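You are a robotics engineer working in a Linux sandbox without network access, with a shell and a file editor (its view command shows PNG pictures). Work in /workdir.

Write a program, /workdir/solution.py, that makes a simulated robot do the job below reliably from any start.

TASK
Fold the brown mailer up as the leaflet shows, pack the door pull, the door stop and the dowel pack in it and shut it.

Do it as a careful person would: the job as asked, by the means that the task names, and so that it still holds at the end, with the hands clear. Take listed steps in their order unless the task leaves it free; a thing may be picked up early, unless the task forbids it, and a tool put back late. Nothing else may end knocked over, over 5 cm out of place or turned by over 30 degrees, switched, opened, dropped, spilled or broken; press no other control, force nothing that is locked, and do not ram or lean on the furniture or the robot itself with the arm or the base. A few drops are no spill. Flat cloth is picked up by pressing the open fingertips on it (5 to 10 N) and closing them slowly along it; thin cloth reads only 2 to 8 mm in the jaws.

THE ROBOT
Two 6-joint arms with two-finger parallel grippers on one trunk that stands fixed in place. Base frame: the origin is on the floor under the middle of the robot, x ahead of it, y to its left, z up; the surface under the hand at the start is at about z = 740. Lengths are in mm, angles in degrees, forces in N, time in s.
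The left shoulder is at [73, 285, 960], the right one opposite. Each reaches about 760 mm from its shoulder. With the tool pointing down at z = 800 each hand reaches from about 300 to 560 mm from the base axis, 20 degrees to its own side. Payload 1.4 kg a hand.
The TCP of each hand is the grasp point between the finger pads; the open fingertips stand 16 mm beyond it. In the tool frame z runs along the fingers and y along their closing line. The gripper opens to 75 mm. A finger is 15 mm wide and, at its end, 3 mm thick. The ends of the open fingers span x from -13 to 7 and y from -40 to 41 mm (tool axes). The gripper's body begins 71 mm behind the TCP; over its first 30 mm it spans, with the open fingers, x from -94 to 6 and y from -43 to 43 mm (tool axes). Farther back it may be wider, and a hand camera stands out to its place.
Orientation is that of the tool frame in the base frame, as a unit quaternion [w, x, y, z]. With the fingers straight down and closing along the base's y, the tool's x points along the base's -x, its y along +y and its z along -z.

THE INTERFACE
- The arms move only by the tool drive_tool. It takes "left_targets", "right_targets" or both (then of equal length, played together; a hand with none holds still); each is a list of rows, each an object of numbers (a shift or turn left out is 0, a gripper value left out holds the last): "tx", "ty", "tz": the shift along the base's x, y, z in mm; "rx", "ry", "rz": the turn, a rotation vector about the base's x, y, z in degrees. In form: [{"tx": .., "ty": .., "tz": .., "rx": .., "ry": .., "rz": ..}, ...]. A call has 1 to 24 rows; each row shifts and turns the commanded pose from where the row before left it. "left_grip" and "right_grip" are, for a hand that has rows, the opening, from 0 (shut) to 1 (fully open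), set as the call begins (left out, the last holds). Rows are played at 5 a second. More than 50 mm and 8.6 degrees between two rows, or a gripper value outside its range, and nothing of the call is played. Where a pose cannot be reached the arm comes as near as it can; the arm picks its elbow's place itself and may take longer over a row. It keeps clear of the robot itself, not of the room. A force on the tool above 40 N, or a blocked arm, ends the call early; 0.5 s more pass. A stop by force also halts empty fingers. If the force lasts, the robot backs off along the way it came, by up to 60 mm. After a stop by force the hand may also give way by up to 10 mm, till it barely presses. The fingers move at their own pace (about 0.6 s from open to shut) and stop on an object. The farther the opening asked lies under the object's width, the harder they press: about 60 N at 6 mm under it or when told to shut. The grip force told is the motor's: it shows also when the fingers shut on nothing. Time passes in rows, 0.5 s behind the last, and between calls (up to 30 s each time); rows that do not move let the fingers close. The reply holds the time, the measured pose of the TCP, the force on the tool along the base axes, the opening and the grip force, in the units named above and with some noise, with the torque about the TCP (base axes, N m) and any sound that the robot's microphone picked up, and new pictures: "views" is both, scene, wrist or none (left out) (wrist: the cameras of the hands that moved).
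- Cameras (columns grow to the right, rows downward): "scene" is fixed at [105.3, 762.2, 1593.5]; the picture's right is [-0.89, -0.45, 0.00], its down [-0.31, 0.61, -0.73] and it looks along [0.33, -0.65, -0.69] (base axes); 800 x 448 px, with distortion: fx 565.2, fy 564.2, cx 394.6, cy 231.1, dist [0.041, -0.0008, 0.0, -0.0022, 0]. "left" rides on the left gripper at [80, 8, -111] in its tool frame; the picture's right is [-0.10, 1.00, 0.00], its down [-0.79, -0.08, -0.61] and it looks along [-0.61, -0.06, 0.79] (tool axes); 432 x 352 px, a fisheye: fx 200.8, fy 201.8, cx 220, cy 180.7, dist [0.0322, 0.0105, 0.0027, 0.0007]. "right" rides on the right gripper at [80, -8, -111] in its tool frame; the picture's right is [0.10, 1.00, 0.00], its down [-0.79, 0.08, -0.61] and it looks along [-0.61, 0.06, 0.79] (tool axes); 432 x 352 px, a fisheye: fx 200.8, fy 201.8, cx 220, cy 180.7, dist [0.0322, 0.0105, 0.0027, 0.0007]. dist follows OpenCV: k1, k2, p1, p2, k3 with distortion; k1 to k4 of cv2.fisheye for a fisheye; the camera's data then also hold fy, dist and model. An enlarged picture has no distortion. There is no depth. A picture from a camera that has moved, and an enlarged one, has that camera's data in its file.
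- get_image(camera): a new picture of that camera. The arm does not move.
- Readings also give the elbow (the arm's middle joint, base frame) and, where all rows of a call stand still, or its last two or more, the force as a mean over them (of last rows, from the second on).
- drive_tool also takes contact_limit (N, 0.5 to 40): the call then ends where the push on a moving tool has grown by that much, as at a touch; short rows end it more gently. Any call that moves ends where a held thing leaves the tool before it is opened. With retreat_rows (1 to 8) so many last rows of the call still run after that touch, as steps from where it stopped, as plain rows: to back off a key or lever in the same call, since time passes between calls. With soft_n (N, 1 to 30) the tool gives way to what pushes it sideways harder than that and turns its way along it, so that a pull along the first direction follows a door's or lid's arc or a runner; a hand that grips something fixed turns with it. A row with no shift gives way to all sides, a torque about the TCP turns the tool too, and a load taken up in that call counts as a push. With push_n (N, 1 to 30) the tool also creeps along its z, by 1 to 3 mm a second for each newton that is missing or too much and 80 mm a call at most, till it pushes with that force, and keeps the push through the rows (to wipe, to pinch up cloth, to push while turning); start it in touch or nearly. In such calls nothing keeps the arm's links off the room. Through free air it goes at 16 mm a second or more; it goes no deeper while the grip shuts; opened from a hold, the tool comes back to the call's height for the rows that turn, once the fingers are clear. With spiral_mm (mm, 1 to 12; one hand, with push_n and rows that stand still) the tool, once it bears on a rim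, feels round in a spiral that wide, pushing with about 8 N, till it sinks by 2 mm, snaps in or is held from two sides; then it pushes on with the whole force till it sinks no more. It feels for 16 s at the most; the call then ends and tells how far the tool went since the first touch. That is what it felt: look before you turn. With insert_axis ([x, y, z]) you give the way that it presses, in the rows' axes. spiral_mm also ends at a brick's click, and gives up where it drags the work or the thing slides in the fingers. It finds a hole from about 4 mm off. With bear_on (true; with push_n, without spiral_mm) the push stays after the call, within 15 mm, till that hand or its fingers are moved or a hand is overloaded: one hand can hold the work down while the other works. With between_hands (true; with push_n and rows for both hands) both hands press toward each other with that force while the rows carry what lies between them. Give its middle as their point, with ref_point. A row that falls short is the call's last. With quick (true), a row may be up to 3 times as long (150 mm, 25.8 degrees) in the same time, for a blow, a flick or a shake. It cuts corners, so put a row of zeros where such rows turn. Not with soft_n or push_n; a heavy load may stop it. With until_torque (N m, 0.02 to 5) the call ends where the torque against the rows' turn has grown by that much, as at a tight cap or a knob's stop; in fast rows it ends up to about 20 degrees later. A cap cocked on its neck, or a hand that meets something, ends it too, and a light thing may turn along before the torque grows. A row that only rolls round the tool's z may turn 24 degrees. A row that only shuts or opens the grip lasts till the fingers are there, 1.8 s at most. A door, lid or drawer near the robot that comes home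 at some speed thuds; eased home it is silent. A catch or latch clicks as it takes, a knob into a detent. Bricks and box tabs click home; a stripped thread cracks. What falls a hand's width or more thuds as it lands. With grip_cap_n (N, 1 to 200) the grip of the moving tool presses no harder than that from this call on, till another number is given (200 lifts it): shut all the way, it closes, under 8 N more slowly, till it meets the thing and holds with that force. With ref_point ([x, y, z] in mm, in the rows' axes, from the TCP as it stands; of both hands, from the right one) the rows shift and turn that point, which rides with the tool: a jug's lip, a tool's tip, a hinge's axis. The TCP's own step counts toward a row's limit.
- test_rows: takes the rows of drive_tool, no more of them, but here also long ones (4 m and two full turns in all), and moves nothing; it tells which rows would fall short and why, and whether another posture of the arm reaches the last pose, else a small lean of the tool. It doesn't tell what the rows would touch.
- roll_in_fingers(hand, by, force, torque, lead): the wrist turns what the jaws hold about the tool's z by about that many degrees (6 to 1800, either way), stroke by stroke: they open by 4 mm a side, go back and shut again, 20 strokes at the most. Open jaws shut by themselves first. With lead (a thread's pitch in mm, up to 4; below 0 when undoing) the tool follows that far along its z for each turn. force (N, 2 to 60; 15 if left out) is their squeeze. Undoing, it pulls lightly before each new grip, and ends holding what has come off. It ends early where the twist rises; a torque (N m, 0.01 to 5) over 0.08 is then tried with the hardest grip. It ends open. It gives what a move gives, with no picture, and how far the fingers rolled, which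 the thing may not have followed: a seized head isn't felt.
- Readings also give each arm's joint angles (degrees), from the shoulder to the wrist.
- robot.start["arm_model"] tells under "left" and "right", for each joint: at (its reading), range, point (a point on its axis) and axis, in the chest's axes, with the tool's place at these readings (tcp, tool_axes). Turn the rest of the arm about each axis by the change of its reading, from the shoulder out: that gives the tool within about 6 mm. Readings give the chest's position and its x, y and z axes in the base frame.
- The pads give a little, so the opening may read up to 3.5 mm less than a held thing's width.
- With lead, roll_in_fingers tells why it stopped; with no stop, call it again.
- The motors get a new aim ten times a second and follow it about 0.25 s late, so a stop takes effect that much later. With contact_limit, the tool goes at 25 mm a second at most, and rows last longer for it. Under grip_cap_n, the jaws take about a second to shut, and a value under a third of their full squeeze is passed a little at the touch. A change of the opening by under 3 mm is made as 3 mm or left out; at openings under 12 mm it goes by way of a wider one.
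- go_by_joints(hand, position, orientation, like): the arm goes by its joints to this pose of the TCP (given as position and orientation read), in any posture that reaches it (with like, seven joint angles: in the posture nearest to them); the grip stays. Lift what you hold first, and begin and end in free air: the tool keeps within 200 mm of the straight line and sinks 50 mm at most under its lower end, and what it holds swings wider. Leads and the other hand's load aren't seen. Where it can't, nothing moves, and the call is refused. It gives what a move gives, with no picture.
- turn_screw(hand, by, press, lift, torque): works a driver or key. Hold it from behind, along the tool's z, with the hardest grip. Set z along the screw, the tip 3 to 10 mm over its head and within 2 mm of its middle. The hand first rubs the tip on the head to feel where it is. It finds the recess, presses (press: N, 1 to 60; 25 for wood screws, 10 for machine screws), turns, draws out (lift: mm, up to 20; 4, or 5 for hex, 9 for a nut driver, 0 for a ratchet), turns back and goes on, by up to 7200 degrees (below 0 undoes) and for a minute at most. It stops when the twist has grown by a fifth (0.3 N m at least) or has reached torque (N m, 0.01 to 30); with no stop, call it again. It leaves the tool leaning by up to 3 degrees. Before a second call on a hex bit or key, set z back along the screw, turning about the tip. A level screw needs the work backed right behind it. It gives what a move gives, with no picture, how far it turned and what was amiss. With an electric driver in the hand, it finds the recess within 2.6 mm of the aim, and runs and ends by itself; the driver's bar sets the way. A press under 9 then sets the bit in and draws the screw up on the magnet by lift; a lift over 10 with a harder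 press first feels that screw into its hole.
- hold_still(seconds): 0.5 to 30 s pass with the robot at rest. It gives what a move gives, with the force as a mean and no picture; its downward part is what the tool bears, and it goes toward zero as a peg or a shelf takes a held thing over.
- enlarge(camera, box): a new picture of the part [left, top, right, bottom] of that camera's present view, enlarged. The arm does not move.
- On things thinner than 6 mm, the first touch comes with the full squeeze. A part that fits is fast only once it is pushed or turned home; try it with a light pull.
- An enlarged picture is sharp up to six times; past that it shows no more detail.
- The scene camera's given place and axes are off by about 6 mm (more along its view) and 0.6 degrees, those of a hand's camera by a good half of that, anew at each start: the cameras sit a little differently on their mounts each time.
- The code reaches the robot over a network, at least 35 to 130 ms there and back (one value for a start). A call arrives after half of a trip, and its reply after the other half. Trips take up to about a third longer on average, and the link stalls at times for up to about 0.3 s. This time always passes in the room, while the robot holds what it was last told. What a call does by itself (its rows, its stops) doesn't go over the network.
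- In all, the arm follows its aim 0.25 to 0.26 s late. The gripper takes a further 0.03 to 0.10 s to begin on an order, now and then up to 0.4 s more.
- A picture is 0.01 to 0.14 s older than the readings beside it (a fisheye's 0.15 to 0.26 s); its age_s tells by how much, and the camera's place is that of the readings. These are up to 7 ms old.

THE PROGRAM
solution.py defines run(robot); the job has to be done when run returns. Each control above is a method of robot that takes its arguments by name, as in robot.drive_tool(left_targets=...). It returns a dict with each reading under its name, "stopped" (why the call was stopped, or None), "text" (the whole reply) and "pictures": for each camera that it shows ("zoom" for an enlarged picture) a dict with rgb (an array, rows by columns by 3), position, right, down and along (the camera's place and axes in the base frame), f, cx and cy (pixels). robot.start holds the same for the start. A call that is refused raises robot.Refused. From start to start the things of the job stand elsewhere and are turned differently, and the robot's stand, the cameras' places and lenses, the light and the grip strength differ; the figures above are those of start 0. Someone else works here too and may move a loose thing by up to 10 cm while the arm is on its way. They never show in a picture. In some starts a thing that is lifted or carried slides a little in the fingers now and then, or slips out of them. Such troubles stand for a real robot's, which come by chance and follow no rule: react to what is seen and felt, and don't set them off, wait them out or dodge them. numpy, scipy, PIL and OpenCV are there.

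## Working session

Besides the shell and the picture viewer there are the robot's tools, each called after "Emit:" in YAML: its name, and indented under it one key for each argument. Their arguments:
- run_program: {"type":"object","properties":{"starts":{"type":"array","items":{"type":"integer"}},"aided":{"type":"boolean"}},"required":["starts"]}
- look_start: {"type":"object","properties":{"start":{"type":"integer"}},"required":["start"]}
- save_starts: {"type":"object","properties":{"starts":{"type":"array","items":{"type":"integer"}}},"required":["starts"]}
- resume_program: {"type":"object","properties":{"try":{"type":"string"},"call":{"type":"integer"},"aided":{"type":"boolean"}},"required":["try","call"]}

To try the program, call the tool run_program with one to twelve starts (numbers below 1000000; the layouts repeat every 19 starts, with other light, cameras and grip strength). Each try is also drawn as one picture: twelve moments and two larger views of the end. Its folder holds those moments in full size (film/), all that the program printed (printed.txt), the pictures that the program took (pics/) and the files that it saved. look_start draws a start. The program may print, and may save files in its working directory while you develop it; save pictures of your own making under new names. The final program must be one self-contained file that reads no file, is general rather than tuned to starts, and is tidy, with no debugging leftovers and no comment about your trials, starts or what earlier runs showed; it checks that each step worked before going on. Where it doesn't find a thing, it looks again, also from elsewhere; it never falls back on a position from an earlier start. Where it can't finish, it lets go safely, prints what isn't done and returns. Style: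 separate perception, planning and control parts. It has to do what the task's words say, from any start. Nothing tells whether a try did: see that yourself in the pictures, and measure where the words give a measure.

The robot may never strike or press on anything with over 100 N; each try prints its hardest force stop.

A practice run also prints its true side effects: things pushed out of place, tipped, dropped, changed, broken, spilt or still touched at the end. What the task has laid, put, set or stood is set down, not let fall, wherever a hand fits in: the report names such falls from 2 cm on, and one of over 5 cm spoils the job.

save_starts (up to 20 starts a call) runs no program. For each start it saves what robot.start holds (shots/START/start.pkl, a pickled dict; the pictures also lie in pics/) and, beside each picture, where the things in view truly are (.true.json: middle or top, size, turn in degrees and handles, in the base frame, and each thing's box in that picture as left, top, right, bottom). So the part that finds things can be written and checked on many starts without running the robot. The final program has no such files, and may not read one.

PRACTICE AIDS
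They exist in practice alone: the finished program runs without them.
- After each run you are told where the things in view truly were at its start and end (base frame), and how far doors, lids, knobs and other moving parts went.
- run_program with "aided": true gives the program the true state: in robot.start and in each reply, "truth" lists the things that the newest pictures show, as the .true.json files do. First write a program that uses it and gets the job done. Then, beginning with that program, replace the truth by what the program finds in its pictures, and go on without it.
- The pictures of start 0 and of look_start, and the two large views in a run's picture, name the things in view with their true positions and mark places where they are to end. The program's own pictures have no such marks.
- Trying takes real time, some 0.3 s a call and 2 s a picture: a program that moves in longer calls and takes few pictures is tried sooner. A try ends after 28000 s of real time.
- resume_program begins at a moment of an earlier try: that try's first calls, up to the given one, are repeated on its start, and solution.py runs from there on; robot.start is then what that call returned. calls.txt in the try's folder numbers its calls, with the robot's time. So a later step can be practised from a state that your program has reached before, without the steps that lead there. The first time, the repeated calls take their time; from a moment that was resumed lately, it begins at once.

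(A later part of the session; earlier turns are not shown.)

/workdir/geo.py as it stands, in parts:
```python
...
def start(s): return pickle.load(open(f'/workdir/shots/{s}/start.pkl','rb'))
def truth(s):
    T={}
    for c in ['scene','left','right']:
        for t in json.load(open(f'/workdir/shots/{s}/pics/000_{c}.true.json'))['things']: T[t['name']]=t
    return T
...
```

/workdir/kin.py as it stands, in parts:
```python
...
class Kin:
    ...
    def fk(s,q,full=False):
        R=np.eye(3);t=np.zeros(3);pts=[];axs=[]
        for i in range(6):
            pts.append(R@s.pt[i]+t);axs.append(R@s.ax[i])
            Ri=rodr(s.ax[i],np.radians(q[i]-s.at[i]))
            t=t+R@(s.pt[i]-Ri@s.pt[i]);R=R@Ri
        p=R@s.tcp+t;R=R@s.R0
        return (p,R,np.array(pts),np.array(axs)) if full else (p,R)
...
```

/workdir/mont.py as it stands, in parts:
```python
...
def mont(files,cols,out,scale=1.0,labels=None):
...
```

```bash
cd /workdir && cat ctl.py s17.py e11.py tape.py b.sh d.sh dry.py
```

```text
from dev import *
from model import *
from geo import *
_dbg=[]
def say(*a):
    with open('dbg.txt','a') as f: print(*a,file=f)
KP=np.array([80,80,80,10,10,10.])
TIP=16.
class Arm:
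    def __init__(s,h,start):
        s.h=h;s.k=Kin(start['arm_model'][h]) if 'arm_model' in start else None
        s.pt=np.array([0,0,TIP]);s.off=np.zeros(6);s.fr=np.array([.3,1.15,.9,.9,.7,.65]);s.bias=np.array([0,0,-.4,.05,0,0])
        s.read(start);s.qc=s.q.copy();s.qd=s.q.copy();s.dir=np.zeros(6);s.ext=s.q.copy();s.trim=np.zeros(6)
        s.plan=(*s.tip(),np.zeros(3))
    def read(s,r):
        s.q,_=s.k.ik(np.array(r[s.h+'_position']),q2R(r[s.h+'_orientation']),np.array(r[s.h+'_joint angles'])[J],3)
        s.F=np.array(r.get(s.h+'_mean force',r[s.h+'_wrist_force']));s.gap=r[s.h+'_finger_gap']
    def tip(s,q=None):
        p,R=s.k.fk((s.q if q is None else q)+s.off);return p+R@s.pt,R
    def use(s,pt):
        p,R,F=s.plan;pt=np.array(pt,float);s.plan=(p+R@(pt-s.pt),R,F);s.pt=pt
    def command(s,tip,R,F):
        k=s.k;rng=k.rng;k.rng=rng+s.off[:,None]
        qt,e=k.ik(tip-R@s.pt,R,s.qd+s.off);k.rng=rng
        if e>2: say('   IK miss',s.h,round(e,1),tip,qt)
        if e>15: raise RuntimeError('IK')
        s.qd=qt-s.off
        d=s.qd-s.ext
        flip=(d*s.dir<=0)&(np.abs(d)>.15)
        s.dir=np.where(flip,np.sign(d),s.dir);s.ext=np.where(d*s.dir>0,s.qd,s.ext)
        p,_,pts,axs=k.fk(qt,True)
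        tau=np.cross(axs,tip-pts)@F/1000
        return np.clip(s.qd+s.bias+s.fr*s.dir+s.trim+np.degrees(tau/KP),rng[:,0]+.3,rng[:,1]-.3)
    def line(s,tip=None,R=None,F=None,v=120,w=35,n=1):
        p0,R0,F0=s.plan;tip=p0 if tip is None else np.array(tip,float);R=R0 if R is None else R;F=F0 if F is None else np.array(F,float)
        r=rv(R@R0.T);n=int(max(n,np.ceil(np.linalg.norm(tip-p0)/v*5),np.ceil(np.linalg.norm(r)/w*5)))
        s.plan=(tip,R,F)
        return [(p0+(tip-p0)*f,Rv(r*f)@R0,F0+(F-F0)*f) for f in np.arange(1,n+1)/n]
class Hands:
    def __init__(s,robot):
        s.r=robot;s.model=robot.start['arm_model'];s.a={h:Arm(h,robot.start) for h in('left','right')};s.log=[];s.calls=0
    def note(s,r):
        s.calls+=1
        if 'left_position' in r:
            for a in s.a.values():a.read(r)
            s.t=r['t']
        if r.get('pictures'): s.log.append(dict(r,q={h:a.q for h,a in s.a.items()},call=s.calls))
        if 'sound' in r['text'] or 'click' in r['text']: say('   SOUND',[l for l in r['text'].split('\n') if 'sound' in l or 'click' in l])
        return r
    def play(s,grip={},still=0,views=None,opt={},**tr):
        qs={}
        for h,t in tr.items(): qs[h]=[s.a[h].command(*x) for x in t] or [s.a[h].qc]
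        return s.send(qs,grip,still,views,**opt)
    def send(s,qs,grip={},still=0,views=None,**kw):
        n=max(len(q) for q in qs.values())+still;rows={h:[] for h in qs}
        for i in range(n):
            d={}
            for h,q in qs.items():
                a=s.a[h];p0,R0=a.k.fk(a.qc);a.qc=q[min(i,len(q)-1)];p1,R1=a.k.fk(a.qc);d[h]=np.r_[p1-p0,rv(R1@R0.T)]
            m=max(1,int(np.ceil(max(max(np.linalg.norm(x[:3])/48,np.linalg.norm(x[3:])/8.4) for x in d.values()))))
            for h in qs: rows[h]+=[dict(zip(['tx','ty','tz','rx','ry','rz'],map(float,d[h]/m)))]*m
        N=len(next(iter(rows.values())))
        for i in range(0,N,24):
            k={h+'_targets':rows[h][i:i+24] for h in rows};k.update({h+'_grip':g for h,g in grip.items()});k.update(kw)
            if views and i+24>=N:k['views']=views
            r=s.note(s.r.drive_tool(**k))
            if r['stopped'] or 'short' in r['text']:
                say('   STOP',r['stopped'],[l for l in r['text'].split('\n') if 'short' in l]);s.save();raise RuntimeError('stop')
        return r
    def show(s,h,tag=''):
        a=s.a[h];p,R=a.tip();say(f'[{s.calls}]',tag,h,'tip',p,'err',p-a.plan[0],rv(R@a.plan[1].T),'dq',(a.q-a.qd).round(1),'F',a.F,'gap',a.gap)
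    def settle(s,h,tol=1.5,n=3):
        a=s.a[h]
        for i in range(n):
            if np.linalg.norm(a.tip()[0]-a.plan[0])<tol:break
            e=a.qd-a.q;move=np.abs(e)>.1;same=e*a.dir>0
            qc=np.where(move,np.where(same,a.qc+e,a.qc+e+2*a.fr*np.sign(e)*np.where(a.dir==0,.5,1)),a.qc)
            a.dir=np.where(move,np.sign(e),a.dir);a.ext=a.qd.copy()
            s.send({h:[qc]},still=1)
    def look(s,c='scene',tag='',box=None):
        r=s.note(s.r.get_image(camera=c) if box is None else s.r.enlarge(camera=c,box=box))
        s.truth(r,tag);return r
    def truth(s,r,tag=''):
        T=r.get('truth',[]);short=lambda n:n.replace('brown mailer ','').replace('left ','L').replace('right ','R').replace(' wall','').replace(' ','')
        say(f'[{s.calls}]',tag,'TRUTH',[(t['centre'],t['yaw'],t['tilt']) for t in T if t['name']=='brown mailer'],' '.join(f"{short(t['name'])}={t['now']:.1f}" for t in T if abs(t.get('now',0))>.3))
    def save(s,**k):
        pickle.dump(s.log,open('log.pkl','wb'))
    def mark(s,name,**k):
        pickle.dump(({h:{n:v for n,v in a.__dict__.items() if n!='k'} for h,a in s.a.items()},s.model,s.calls,k),open(f'state_{name}.pkl','wb'));say('MARK',name,'call',s.calls)
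def resume(robot,path):
    H=Hands.__new__(Hands);H.r=robot;H.log=[];A,H.model,H.calls,k=pickle.load(open(path,'rb'));H.a={}
    for h in A: a=H.a[h]=Arm.__new__(Arm);a.__dict__.update(A[h]);a.k=Kin(H.model[h])
    return H,k
from ctl import *
def setup(robot):
    H=Hands(robot);L,R=H.a['left'],H.a['right']
    L.off=np.array([1.87,-1.02,1.91,-4.39,0.62,-1.12]);R.off=np.array([-0.69,0.76,-0.63,1.84,1.88,1.15])
    for a in(L,R):a.plan=(*a.tip(),np.zeros(3))
    return H,L,R
Rm=Rz(-76-1.98);tm=Rz(-1.98)@np.array([28,-50,740.])+[403.06,-7.33,0]
M=lambda u,v,z=0:tm+Rm@[u,v,z]
def run(robot):
    H,L,R=setup(robot)
    def Rt(a):
        t=np.radians(a);return frame(Rm@[np.sin(t),0,-np.cos(t)],Rm@[0,-1,0])
    sg=-np.sign(Rt(0)[:,1]@Rm[:,0]);R.use([0,sg*37.5,16])
    U=188;V=0
    H.play(right=R.line(M(U,V,60),Rt(-5)),left=L.line([200,420,950],tool(40,0,0)),grip={'right':1})
    H.play(right=R.line(M(U,V,12),v=60)+R.line(M(U,V,3),v=20)+R.line(F=[0,0,-22],n=4),still=1);H.show('right')
    H.play(right=R.line(n=6),grip={'right':.86},opt=dict(grip_cap_n=14),still=1);H.show('right')
    R.use([0,sg*R.gap/2,16]);R.plan=(M(U,V,3),)+R.plan[1:]
    for a in(30,60):
        H.play(right=R.line(R=Rt(a),w=20));H.show('right');H.look('right')
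    H.play(right=R.line(n=2),grip={'right':1},still=1);H.look('right')
    H.note(robot.hold_still(seconds=10));H.look('right')
    H.play(right=R.line(F=[0,0,0],n=3)+R.line(M(U,V,60)),still=1);H.look('right');H.look('scene')
    def G(a,r):
        t=np.radians(a);d=Rm@[np.cos(t),0,np.sin(t)];return M(190,-20,1.5)+d*r,frame(-d+.35*Rm[:,1],Rm@[0,-1,0])
    R.use([0,0,16])
    H.play(right=R.line(M(230,V,110),Rt(0))+R.line(M(285,-20,70),G(30,0)[1])+R.line(*G(30,95)),grip={'right':.4},opt=dict(grip_cap_n=200))
    H.play(right=R.line(*G(30,25),v=50),still=1);H.show('right');H.look('right')
    H.play(right=R.line(n=4),grip={'right':0});H.show('right');H.look('right')
    a0=30
    for top in(60,90,120,150):
        tr=[]
        for a in range(a0,top+1,5):
            p,Rg=G(a,25);tr+=R.line(p,Rg,F=Rg[:,2]*3+[0,0,-2])
        a0=top;H.play(right=tr,still=1);H.show('right',top);H.look('right')
    H.play(right=R.line(F=[0,0,0],n=2),grip={'right':.3},still=2);H.look('right')
    tr=[]
    for a in range(150,80,-10):tr+=R.line(*G(a,40))
    H.play(right=tr+R.line(*G(80,110)),still=2);H.look('right');H.look('scene')
import pickle as _pk
class Tape:
    "development only: records replies; replays the first calls of an earlier try before going live"
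    def __init__(s,robot):
        s.r=robot;s.Refused=robot.Refused;s.old=[];s.n=0;s.f=open('tape.pkl','wb');s.start=robot.start
        if RESUME:
            f=open(f'/workdir/runs/{RESUME[0]}/tape.pkl','rb');s.start=_pk.load(f);s.old=[_pk.load(f) for _ in range(RESUME[1])]
        _pk.dump(s.start,s.f)
    def __getattr__(s,name):
        def call(**k):
            if s.n<len(s.old):
                n0,k0,r=s.old[s.n]
                if n0!=name: raise RuntimeError(f'tape differs at {s.n+1}: {n0} vs {name}')
            else:
                try:r=dict(getattr(s.r,name)(**k))
                except s.Refused as e:r=str(e)
            s.n+=1;_pk.dump((name,k,r),s.f);s.f.flush()
            if s.n==len(s.old): open('dbg.txt','w').write(f'--- live after call {s.n}\n')
            if isinstance(r,str):raise s.Refused(r)
            return r
        return call
_run=run
def run(robot): _run(Tape(robot))
python3 build.py kin.py geo.py dev.py model.py ctl.py "$@"
cat $(ls -d runs/* | tail -1)/dbg.txt | cut -c1-${1:-200} | head -${2:-60}
"dry run of solution.py: a kinematic robot that follows its commands"
import sys,os,pickle,numpy as np
sys.path.insert(0,'/workdir')
from dev import *
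from geo import start
class Fake:
    class Refused(Exception):pass
    def __init__(s,n): s.start=start(n)
    def __getattr__(s,n): return lambda **k:{'stopped':None,'text':'','right_gripper_force':0,'left_gripper_force':0,'right_wrist_torque':0}
os.chdir('/workdir/tmp');open('dbg.txt','w').close()
g={};exec(open('/workdir/solution.py').read(),g)
Q={'left':[],'right':[]};old=g['Arm'].command
def cmd(s,*a):
    q=old(s,*a);s.q=s.qd.copy();Q[s.h].append(q);return q
g['Arm'].command=cmd
try:g['_run'](Fake(int(sys.argv[1]) if len(sys.argv)>1 else 17))
except RuntimeError as e:print('FAIL',e);os.system('tail -4 dbg.txt | cut -c1-200')
for h in Q:
    if Q[h]:print(h,np.min(Q[h],0),np.max(Q[h],0))
os.system('grep -c "IK miss" dbg.txt')
```

```bash
cd /workdir && cat build.py vis.py; cat a2.py | head -80; ls runs; cat shots/17/pics/000_scene.true.json | head -c 3000
```

```text
import sys,re
out='';res=None
for f in sys.argv[1:]:
    if ':' in f: res=(f.split(':')[0],int(f.split(':')[1]));continue
    t=open(f).read()
    out+=re.sub(r'^from \w+ import \*\n','',t,flags=re.M)+'\n'
open('solution.py','w').write(out+f'RESUME={res}\n'+open('tape.py').read())
from geo import *
from model import *
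from scipy.ndimage import map_coordinates,gaussian_filter
OUT=outline_samples()
OX=np.array([[*x,1.5] for n,x,nr in OUT]);ON=np.array([[*nr,0] for n,x,nr in OUT])
def moved(p,x,about):
    R=Rot.from_rotvec(x[3:]).as_matrix();q=dict(p)
    q['position']=R@(np.array(p['position'])-about)+about+x[:3]
    for k in('right','down','along'):q[k]=R@np.array(p[k])
    return q
def fit_flat(p,Rm,tm,mask=None,reach=(25,15,8,5,3,3,3),dbg=None):
    g=p['rgb'].astype(float);g=gaussian_filter(g[...,0]*.5+g[...,1]*.5,0.7)
    X=OX@Rm.T+tm;N=ON@Rm.T;h,w=g.shape
    p=dict(p)
    for rch in reach:
        uv,ok=project(p,X);T=np.cross([0,0,1],N)
        t=project(p,X+T)[0]-uv;n=np.c_[t[:,1],-t[:,0]];n/=np.linalg.norm(n,axis=1)[:,None]+1e-9
        n*=np.sign(((project(p,X+N)[0]-uv)*n).sum(1))[:,None]
        s=np.arange(-rch-1.5,rch+1.6,0.5);S=uv[:,None]+s[None,:,None]*n[:,None]
        ok&=(S[...,0].min(1)>0)&(S[...,0].max(1)<w-1)&(S[...,1].min(1)>0)&(S[...,1].max(1)<h-1)
        I=map_coordinates(g,[S[...,1],S[...,0]],order=1)
        if mask is not None: ok&=~map_coordinates(mask.astype(float),[uv[:,1],uv[:,0]],order=0).astype(bool)
        G=I[:,:-2]-I[:,2:];G[I[:,2:]<35]=0
        k=G[:,1:-1].argmax(1)+1;i=np.arange(len(k));a,b,c=G[i,k-1],G[i,k],G[i,k+1]
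        off=s[k+1]+0.5*np.clip(0.5*(a-c)/np.minimum(a-2*b+c,-1e-6),-1,1);ok&=b>8
        tgt=uv+off[:,None]*n;about=np.array(p['position'])
        for it in range(4):
            f=lambda x:((project(moved(p,x,about),X)[0]-tgt)*n).sum(1)[ok]
            r=f(np.zeros(6));Jm=np.stack([(f(np.eye(6)[j]*e)-r)/e for j,e in enumerate([.1]*3+[1e-3]*3)],1)
            sg=max(0.4,1.5*np.median(np.abs(r)));W=1/(1+(r/sg)**2)**2/sg**2
            H=Jm.T@(W[:,None]*Jm)+np.diag([1/400.]*3+[100]*3)
            p=moved(p,-np.linalg.solve(H,Jm.T@(W*r)),about)
    return p,(np.abs(r)<1).sum(),np.median(np.abs(r))
def camR(p): return np.c_[p['right'],p['down'],p['along']]
def draw_model(p,Rm,tm,ang={},scale=2,im=None,col=(0,255,0)):
    if im is None: im=cv2.resize(p['rgb'][...,::-1],None,fx=scale,fy=scale,interpolation=cv2.INTER_CUBIC)
    for n,(R,t) in panel_frames(ang).items():
        poly=PANELS[n]['poly'];pts=np.concatenate([np.linspace(a,b,8) for a,b in zip(poly,np.roll(poly,-1,0))])
        X=(np.c_[pts,np.full(len(pts),1.5)]@R.T+t)@Rm.T+tm;uv,ok=project(p,X)
        for a,b,o in zip(uv[:-1],uv[1:],ok[:-1]&ok[1:]):
            if o and np.abs([a,b]).max()<3000: cv2.line(im,tuple((((a+.5)*scale-.5)*8).astype(int)),tuple((((b+.5)*scale-.5)*8).astype(int)),col,1,cv2.LINE_AA,3)
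    return im
from dev import *
from vis import *
from scipy.optimize import least_squares
np.set_printoptions(precision=2,suppress=True,linewidth=200)
def grav(k,q):
    p,R,pts,axs=k.fk(q,True)
    ms=[(1,1.2,(pts[1]+pts[2])/2),(2,1.0,(pts[2]+pts[3])/2),(3,0.45,pts[3]*.3+pts[4]*.7),(4,.35,pts[5]),(5,.7,pts[5]+R[:,2]*40)]
    return np.array([sum(np.cross(c-pts[j],[0,0,-9.81e-3*m])@axs[j] for i,m,c in ms if i>=j) for j in range(6)])
for s in (7,17):
  D,K=pickle.load(open(f'tmp/cal{s}.pkl','rb'))
  for mode in ['off','off+sag','off+sag+back','off+sag+sin','off+sag+back+sin+base']:
    def res(x,show=False):
        out=[]
        for i,h in enumerate(D):
            y=x[3+i*40:3+i*40+40];k=K[h]
            cp=np.mean([d['cp'] for d in D[h]],0);cR=Rot.from_matrix([d['cR'] for d in D[h]]).mean().as_matrix();o=[]
            for d in D[h]:
                if 'g' not in d:d['g']=grav(k,d['q'])
                q=d['q']+y[:6]
                if 'sag' in mode:q=q+y[12:18]*d['g']
                if 'back' in mode:q=q+y[18:24]*np.tanh((d['qc']-d['q'])/.2)
                if 'sin' in mode:q=q+y[24:30]*np.radians(d['q']-[0,30,90,50,90,0])
                p,R=k.fk(q)
                if 'base' in mode: Rb=Rv(y[33:36]);p=Rb@(p-k.pt[0])+k.pt[0]+y[30:33];R=Rb@R
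                P=p+R@(cp+y[6:9]);Rc=R@Rv(y[9:12])@cR
                Pm=Rz(x[2])@(d['P']-[400,0,0])+[400+x[0],x[1],0]
                o.append(np.r_[P-Pm,4*rv(Rc@(Rz(x[2])@d['R']).T)])
            o=np.array(o);out+=list(o.ravel())
            if show:print('  ',h,'rms',np.sqrt((o**2).mean(0))/[1,1,1,4,4,4],'off',y[:6],'cam',y[6:12],'\n      sag',y[12:18],'back',y[18:24],'sin',y[24:30],y[30:36])
        pr=np.r_[[1,1,1.5],np.tile(np.r_[[.1]*6,[.1]*3,[.5]*3,[.3]*28],2)]
        return np.r_[out,x*pr]
    r=least_squares(res,np.zeros(83),max_nfev=6);print(s,mode,r.x[:3]);res(r.x,True)
002_start2
003_start7
004_start15
005_start17
005_start7
006_start2
007_start7
008_start7
009_start7
010_start17
011_start17
012_start17
013_start17
014_start17
015_start17
016_start17
017_start17
018_start17
019_start17
020_start17
021_start17
022_start17
023_start17
024_start17
025_start17
026_start17
{"time_s": 0.0, "things": [{"name": "brown mailer", "centre": [428.0, -50.0, 741.0], "size": [216.0, 128.0, 3.0], "yaw": -76.0, "tilt": 0, "foot_top_z": [740.0, 743.0], "box": [461, 213, 532, 280]}, {"name": "door pull", "centre": [460.0, 273.0, 748.0], "size": [130.0, 34.0, 16.0], "yaw": -46.0, "tilt": 0, "foot_top_z": [740.0, 756.0], "box": [399, 306, 443, 368]}, {"name": "brown mailer inside", "top": [432.0, -50.0, 743.0], "size": [172.0, 101.0], "yaw": -76.0}, {"name": "door stop", "centre": [317.0, -288.0, 748.0], "size": [110.0, 30.0, 17.0], "yaw": 139.0, "tilt": 0, "foot_top_z": [740.0, 757.0], "box": [562, 186, 590, 216]}, {"name": "dowel pack", "centre": [668.0, -311.0, 748.0], "size": [80.0, 45.0, 16.0], "yaw": 138.0, "tilt": 0, "foot_top_z": [740.0, 756.0], "box": [427, 155, 456, 177]}, {"name": "brown mailer left front ear", "centre": [300.0, 56.0, 741.0], "handles": [[299.0, 80.0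, 741.0]], "moves": "turns", "axis": [0.97, 0.24, 0.0], "pivot": [305.0, 28.0, 741.0], "now": -0.0, "shut_open": [90.0, 0.0], "box": [528, 279, 567, 304]}, {"name": "brown mailer left wall top", "centre": [385.0, 129.0, 741.0], "moves": "turns", "axis": [0.97, 0.24, 0.0], "pivot": [386.0, 126.0, 741.0], "now": 0.0, "shut_open": [90.0, 0.0], "box": [457, 295, 525, 306]}, {"name": "brown mailer left outer wall", "centre": [394.0, 90.0, 741.0], "moves": "turns", "axis": [0.97, 0.24, 0.0], "pivot": [403.0, 55.0, 741.0], "now": 0.0, "shut_open": [90.0, 0.0], "box": [455, 271, 528, 305]}, {"name": "brown mailer left inner wall", "centre": [375.0, 167.0, 741.0], "handles": [[369.0, 195.0, 741.0]], "moves": "turns", "axis": [0.97, 0.24, 0.0], "pivot": [384.0, 132.0, 741.0], "now": 0.0, "shut_open": [90.0, 0.0], "box": [452, 296, 524, 334]}, {"name": "brown mailer front wall", "centre": [331.0, -74.0, 741.0], "moves": "turns", "axis": [-0.24, 0.97, 0.0], "pivot": [366.0, -66.0, 741.0], "now": 0.0, "shut_open": [90.0, 0.0], "box": [528, 220, 567, 285]}, {"name": "brown mailer left back ear", "centre": [493.0, 103.0, 741.0], "handles": [[484.0, 124.0, 741.0]], "moves": "turns", "axis": [0.97, 0.24, 0.0], "pivot": [502.0, 75.0, 741.0], "now": 0.0, "shut_open": [90.0, 0.0], "box": [423, 265, 459, 289]}, {"name": "brown mailer right front ear", "centre": [363.0, -204.0, 741.0], "handles": [[373.0, -225.0, 741.0]], "moves": "turns", "axis": [-0.97, -0.24, 0.0], "pivot": [355.0, -176.0, 741.0], "now": -0.0, "shut_open": [90.0, 0.0], "box": [533, 209, 565, 224]}, {"name": "brown mailer back wall", "centre": [526.0, -27.0, 741.0], "moves": "turns", "axis": [0.24, -0.97, 0.0], "pivot": [490.0, -35.0, 741.0], "now": -0.0, "shut_open": [90.0, 0.0], "box": [423, 210, 473, 270]}, {"name": "brown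 mailer right outer wall", "centre": [462.0, -191.0, 741.0], "moves": "turns", "axis": [-0.97, -0.24, 0.0], "pivot": [454.0, -156.0, 741.0], "now": 0.0, "shut_open": [90.0, 0.0], "box": [473, 196, 533, 220]}, {"name": "brown mailer right wall top", "centre": [472.0, -230.0, 741.0], "moves": 
```

View /workdir/start0/pics/000_scene.png

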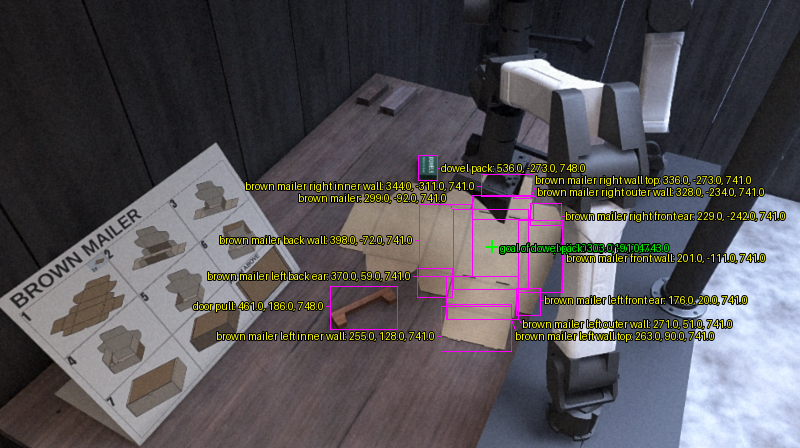

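```bash
cd /workdir && ls runs/005_start17/pics | head -8; ls runs/005_start17/pics/*.png | wc -l; python3 mont.py 4 1 tmp/m.png shots/17/pics/000_left.png shots/17/pics/000_right.png $(ls runs/005_start17/pics/*right.png | sed -n '2p;4p;6p;9p;12p;15p'); cat a1.py; cat mont.py; cat e3.py | head -40
```

```text
000_left.json
000_left.png
000_right.json
000_right.png
000_scene.json
000_scene.png
002_scene.json
002_scene.png
48
from dev import *
from vis import *
from scipy.optimize import least_squares
np.set_printoptions(precision=2,suppress=True,linewidth=200)
for s in (7,17):
  L=pickle.load(open(f'runs/005_start{s}/log.pkl','rb'));d=start(s);T=truth(s)
  m=T['brown mailer'];Rm=Rz(m['yaw']);tm=np.array([*m['centre'][:2],741.5])
  D={'left':[],'right':[]};K={h:Kin(d['arm_model'][h]) for h in D}
  for r in L:
    if 'cmd' in r:
        h=r['cmd'][0];c=r['pictures'][h];Rt=q2R(r[h+'_orientation']);pt=np.array(r[h+'_position'])
        f,n,e=fit_flat(c,Rm,tm)
        q=np.array(r[h+'_joint angles'])[J];q,_=K[h].ik(pt,Rt,q);qc,_=K[h].ik(*r['cmd'][1:],q)
        if n>100 and e<.35: D[h].append(dict(q=q,qc=qc,cp=Rt.T@(c['position']-pt),cR=Rt.T@camR(c),P=f['position'],R=camR(f),n=n))
  pickle.dump((D,K),open(f'tmp/cal{s}.pkl','wb'))
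  for h in D:
    print(s,h,len(D[h]));print(np.array([np.r_[x['qc']-x['q'],x['cp']] for x in D[h]])[:12])
import sys,cv2,numpy as np
def mont(files,cols,out,scale=1.0,labels=None):
    ims=[cv2.imread(f) if isinstance(f,str) else f for f in files]
    ims=[cv2.resize(i,None,fx=scale,fy=scale,interpolation=cv2.INTER_AREA if scale<1 else cv2.INTER_CUBIC) for i in ims]
    h=max(i.shape[0] for i in ims);w=max(i.shape[1] for i in ims)
    rows=(len(ims)+cols-1)//cols
    M=np.zeros((rows*h,cols*w,3),np.uint8)
    for k,i in enumerate(ims):
        r,c=divmod(k,cols);M[r*h:r*h+i.shape[0],c*w:c*w+i.shape[1]]=i
        t=labels[k] if labels else (files[k].split('/')[-1] if isinstance(files[k],str) else str(k))
        cv2.putText(M,str(t),(c*w+4,r*h+14),cv2.FONT_HERSHEY_SIMPLEX,0.5,(0,255,255),1)
    cv2.imwrite(out,M)
if __name__=='__main__':
    mont(sys.argv[4:],int(sys.argv[1]),sys.argv[3],float(sys.argv[2]))
from dev import *
def run(robot):
    b=Bot(robot);rng=np.random.default_rng(1)
    m=[t for t in robot.start['truth'] if t['name']=='brown mailer'][0];c=np.array(m['centre'])
    park={'left':([200,480,950],tool(30)),'right':([200,-480,950],tool(-30))}
    b.path({h:[park[h]] for h in park},still=2);b.pic('scene')
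    for h,s in(('left',1),('right',-1)):
        k=Kin(robot.start['arm_model'][h]);n=0
        while n<22:
            p=np.array([c[0]+rng.uniform(-70,70),c[1]+s*rng.uniform(-60,220),rng.uniform(830,960)])
            az=np.degrees(np.arctan2(p[1]-300*s,p[0]-60))
            R=Rv([*rng.uniform(-22,22,2),0])@tool(az,5,rng.uniform(-70,70))
            q,e=k.ik(p,R,[0,30,80,40,90,0])
            if e>.5 or (q<k.rng[:,0]+4).any() or (q>k.rng[:,1]-4).any() or p[0]<300:continue
            n+=1;b.move(h,p,R,still=3,views='wrist');b.log[-1]['cmd']=(h,p,R);b.show(h)
        b.move(h,*park[h])
    b.save()
```

View /workdir/tmp/m.png

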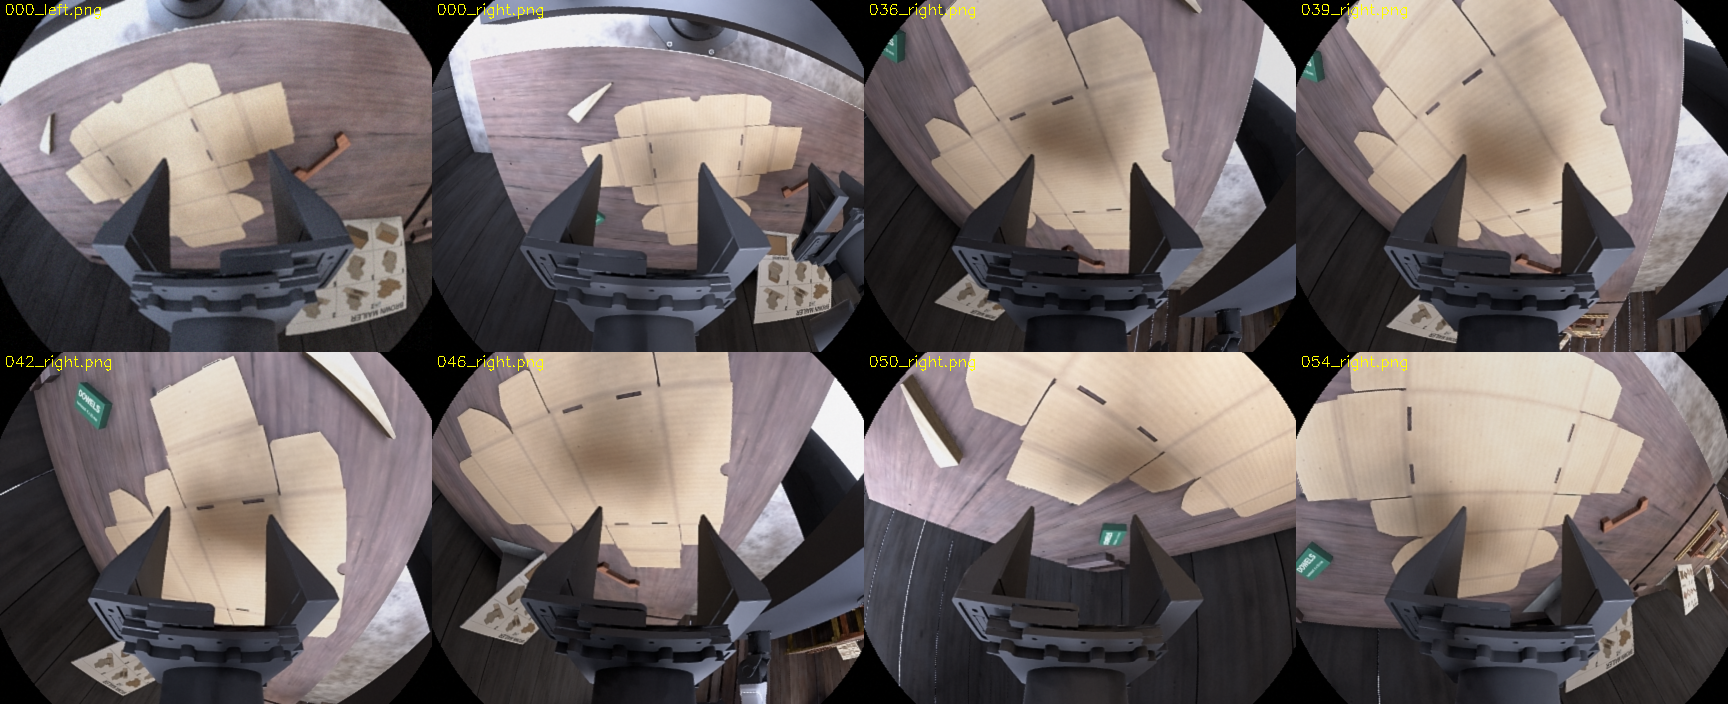

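```bash
cd /workdir && ls runs/026_start17 runs/026_start17/film runs/026_start17/pics | head -60; python3 -c "
from dev import *
from geo import *
s=start(17);k=Kin(s['arm_model']['right'])
p,R,pts,axs=k.fk([0,30,80,40,90,0],True)
print(p,R,pts,axs,k.rng,sep='\n');print(s.keys());print(s['chest position'] if 'chest position' in s else '')
for i in range(19):
    s=start(i);print(i,[v for k,v in s.items() if 'chest' in k][0],np.array(s['arm_model']['right']['point'])[0],truth(i)['brown mailer']['foot_top_z'],s['left_position'],s['right_position'])
"
```

```text
runs/026_start17:
calls.txt
dbg.txt
film
film.png
pics
printed.txt
solution.py
tape.pkl

runs/026_start17/film:
00_0s.png
01_7s.png
02_13s.png
03_19s.png
04_31s.png
05_33s.png
06_33s.png
07_40s.png
08_46s.png
09_52s.png
10_57s.png
11_57s.png

runs/026_start17/pics:
019_scene.json
019_scene.png
023_right.json
023_right.png
025_right.json
025_right.png
027_right.json
027_right.png
030_right.json
030_right.png
032_right.json
032_right.png
034_right.json
034_right.png
037_right.json
037_right.png
039_right.json
039_right.png
040_scene.json
040_scene.png
[ 544.8 -300.   931.1]
[[-0.9  0.   0.5]
 [-0.   1.  -0. ]
 [-0.5 -0.  -0.9]]
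[[  60.  -300.   919.1]
 [  80.  -300.   960. ]
 [ 212.  -299.9 1188.7]
 [ 462.8 -299.9 1161.2]
 [ 533.9 -300.  1116.9]
 [ 517.3 -300.  1066.5]]
[[ 0.   0.   1. ]
 [-0.   1.   0. ]
 [-0.   1.   0. ]
 [-0.   1.   0. ]
 [-0.9 -0.  -0.5]
 [ 0.5 -0.  -0.9]]
[[-148.  173.]
 [ -88.  118.]
 [   2.  175.]
 [ -88.   88.]
 [   2.  178.]
 [-118.  118.]]
dict_keys(['stopped', 'text', 't', 'left_position', 'left_orientation', 'left_wrist_force', 'left_wrist_torque', 'left_finger_gap', 'left_gripper_force', 'left_joint angles', 'left_elbow', 'right_position', 'right_orientation', 'right_wrist_force', 'right_wrist_torque', 'right_finger_gap', 'right_gripper_force', 'right_joint angles', 'right_elbow', 'chest position', 'chest axes', 'pictures', 'arm_model'])
[-0.2, 0.1, 959.9]
0 [-0.0, -0.0, 959.9] [  60.  -300.   -40.9] [740.0, 743.0] [269.9, 23.8, 952.9] [314.4, -237.2, 1017.0]
1 [-0.1, -0.0, 960.1] [  60.  -300.   -40.9] [740.0, 743.0] [272.2, 17.0, 986.1] [259.2, -296.8, 949.1]
2 [-0.0, -0.0, 960.0] [  60.  -300.   -40.9] [740.0, 743.0] [269.0, 54.0, 980.2] [304.7, -251.6, 951.3]
3 [0.1, 0.1, 960.1] [  60.  -300.   -40.9] [740.0, 743.0] [271.7, -9.2, 954.3] [356.3, -382.1, 951.9]
4 [0.0, -0.1, 960.0] [  60.  -300.   -40.9] [740.0, 743.0] [270.3, 39.1, 990.6] [355.4, -378.2, 950.9]
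5 [-0.1, -0.1, 959.8] [  60.  -300.   -40.9] [740.0, 743.0] [272.6, -4.8, 952.7] [349.2, -379.7, 950.9]
6 [0.2, -0.0, 959.9] [  60.  -300.   -40.9] [740.0, 743.0] [304.9, 129.0, 950.8] [345.0, -190.2, 951.9]
7 [0.2, -0.0, 960.1] [  60.  -300.   -40.9] [740.0, 743.0] [261.7, 73.2, 996.2] [296.5, -152.6, 1006.3]
8 [0.1, -0.0, 960.0] [  60.  -300.   -40.9] [740.0, 743.0] [305.8, 134.6, 951.9] [316.0, -105.5, 985.0]
9 [-0.0, 0.1, 960.0] [  60.  -300.   -40.9] [740.0, 743.0] [355.1, 173.2, 951.7] [310.4, -116.7, 952.2]
10 [-0.1, 0.0, 960.0] [  60.  -300.   -40.9] [740.0, 743.0] [326.1, 222.6, 951.8] [266.9, -53.0, 952.2]
11 [0.1, -0.1, 960.0] [  60.  -300.   -40.9] [740.0, 743.0] [264.1, 76.9, 1001.7] [290.2, -161.4, 1000.3]
12 [0.1, 0.1, 960.0] [  60.  -300.   -40.9] [740.0, 743.0] [272.4, 20.8, 952.8] [197.1, -516.7, 1013.2]
13 [-0.0, -0.2, 959.8] [  60.  -300.   -40.9] [740.0, 743.0] [266.4, 48.2, 953.5] [285.8, -171.1, 994.1]
14 [0.1, 0.1, 960.1] [  60.  -300.   -40.9] [740.0, 743.0] [275.5, 446.1, 984.9] [278.8, -181.4, 1025.0]
15 [0.1, -0.1, 960.1] [  60.  -300.   -40.9] [740.0, 743.0] [267.5, 59.6, 1007.2] [214.8, -511.1, 1005.9]
16 [0.1, 0.0, 960.1] [  60.  -300.   -40.9] [740.0, 743.0] [271.0, 35.8, 994.5] [202.1, -514.0, 1015.4]
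17 [-0.2, 0.1, 959.9] [  60.  -300.   -40.9] [740.0, 743.0] [315.0, 104.2, 951.4] [295.0, -154.8, 1020.0]
18 [0.1, 0.2, 959.9] [  60.  -300.   -40.9] [740.0, 743.0] [287.8, 170.5, 997.7] [323.2, -78.0, 952.5]
```

```bash
cd /workdir && python3 - <<'E'
import cv2
from mont import mont
ims=[]
for f in ['runs/026_start17/film/04_31s.png','runs/026_start17/film/08_46s.png','runs/026_start17/pics/040_scene.png','runs/026_start17/film/09_52s.png']:
    i=cv2.imread(f);print(i.shape);ims.append(i)
mont(ims,2,'tmp/m.png',1.0)
E
```

```text
(400, 640, 3)
(400, 640, 3)
(448, 800, 3)
(400, 640, 3)
```

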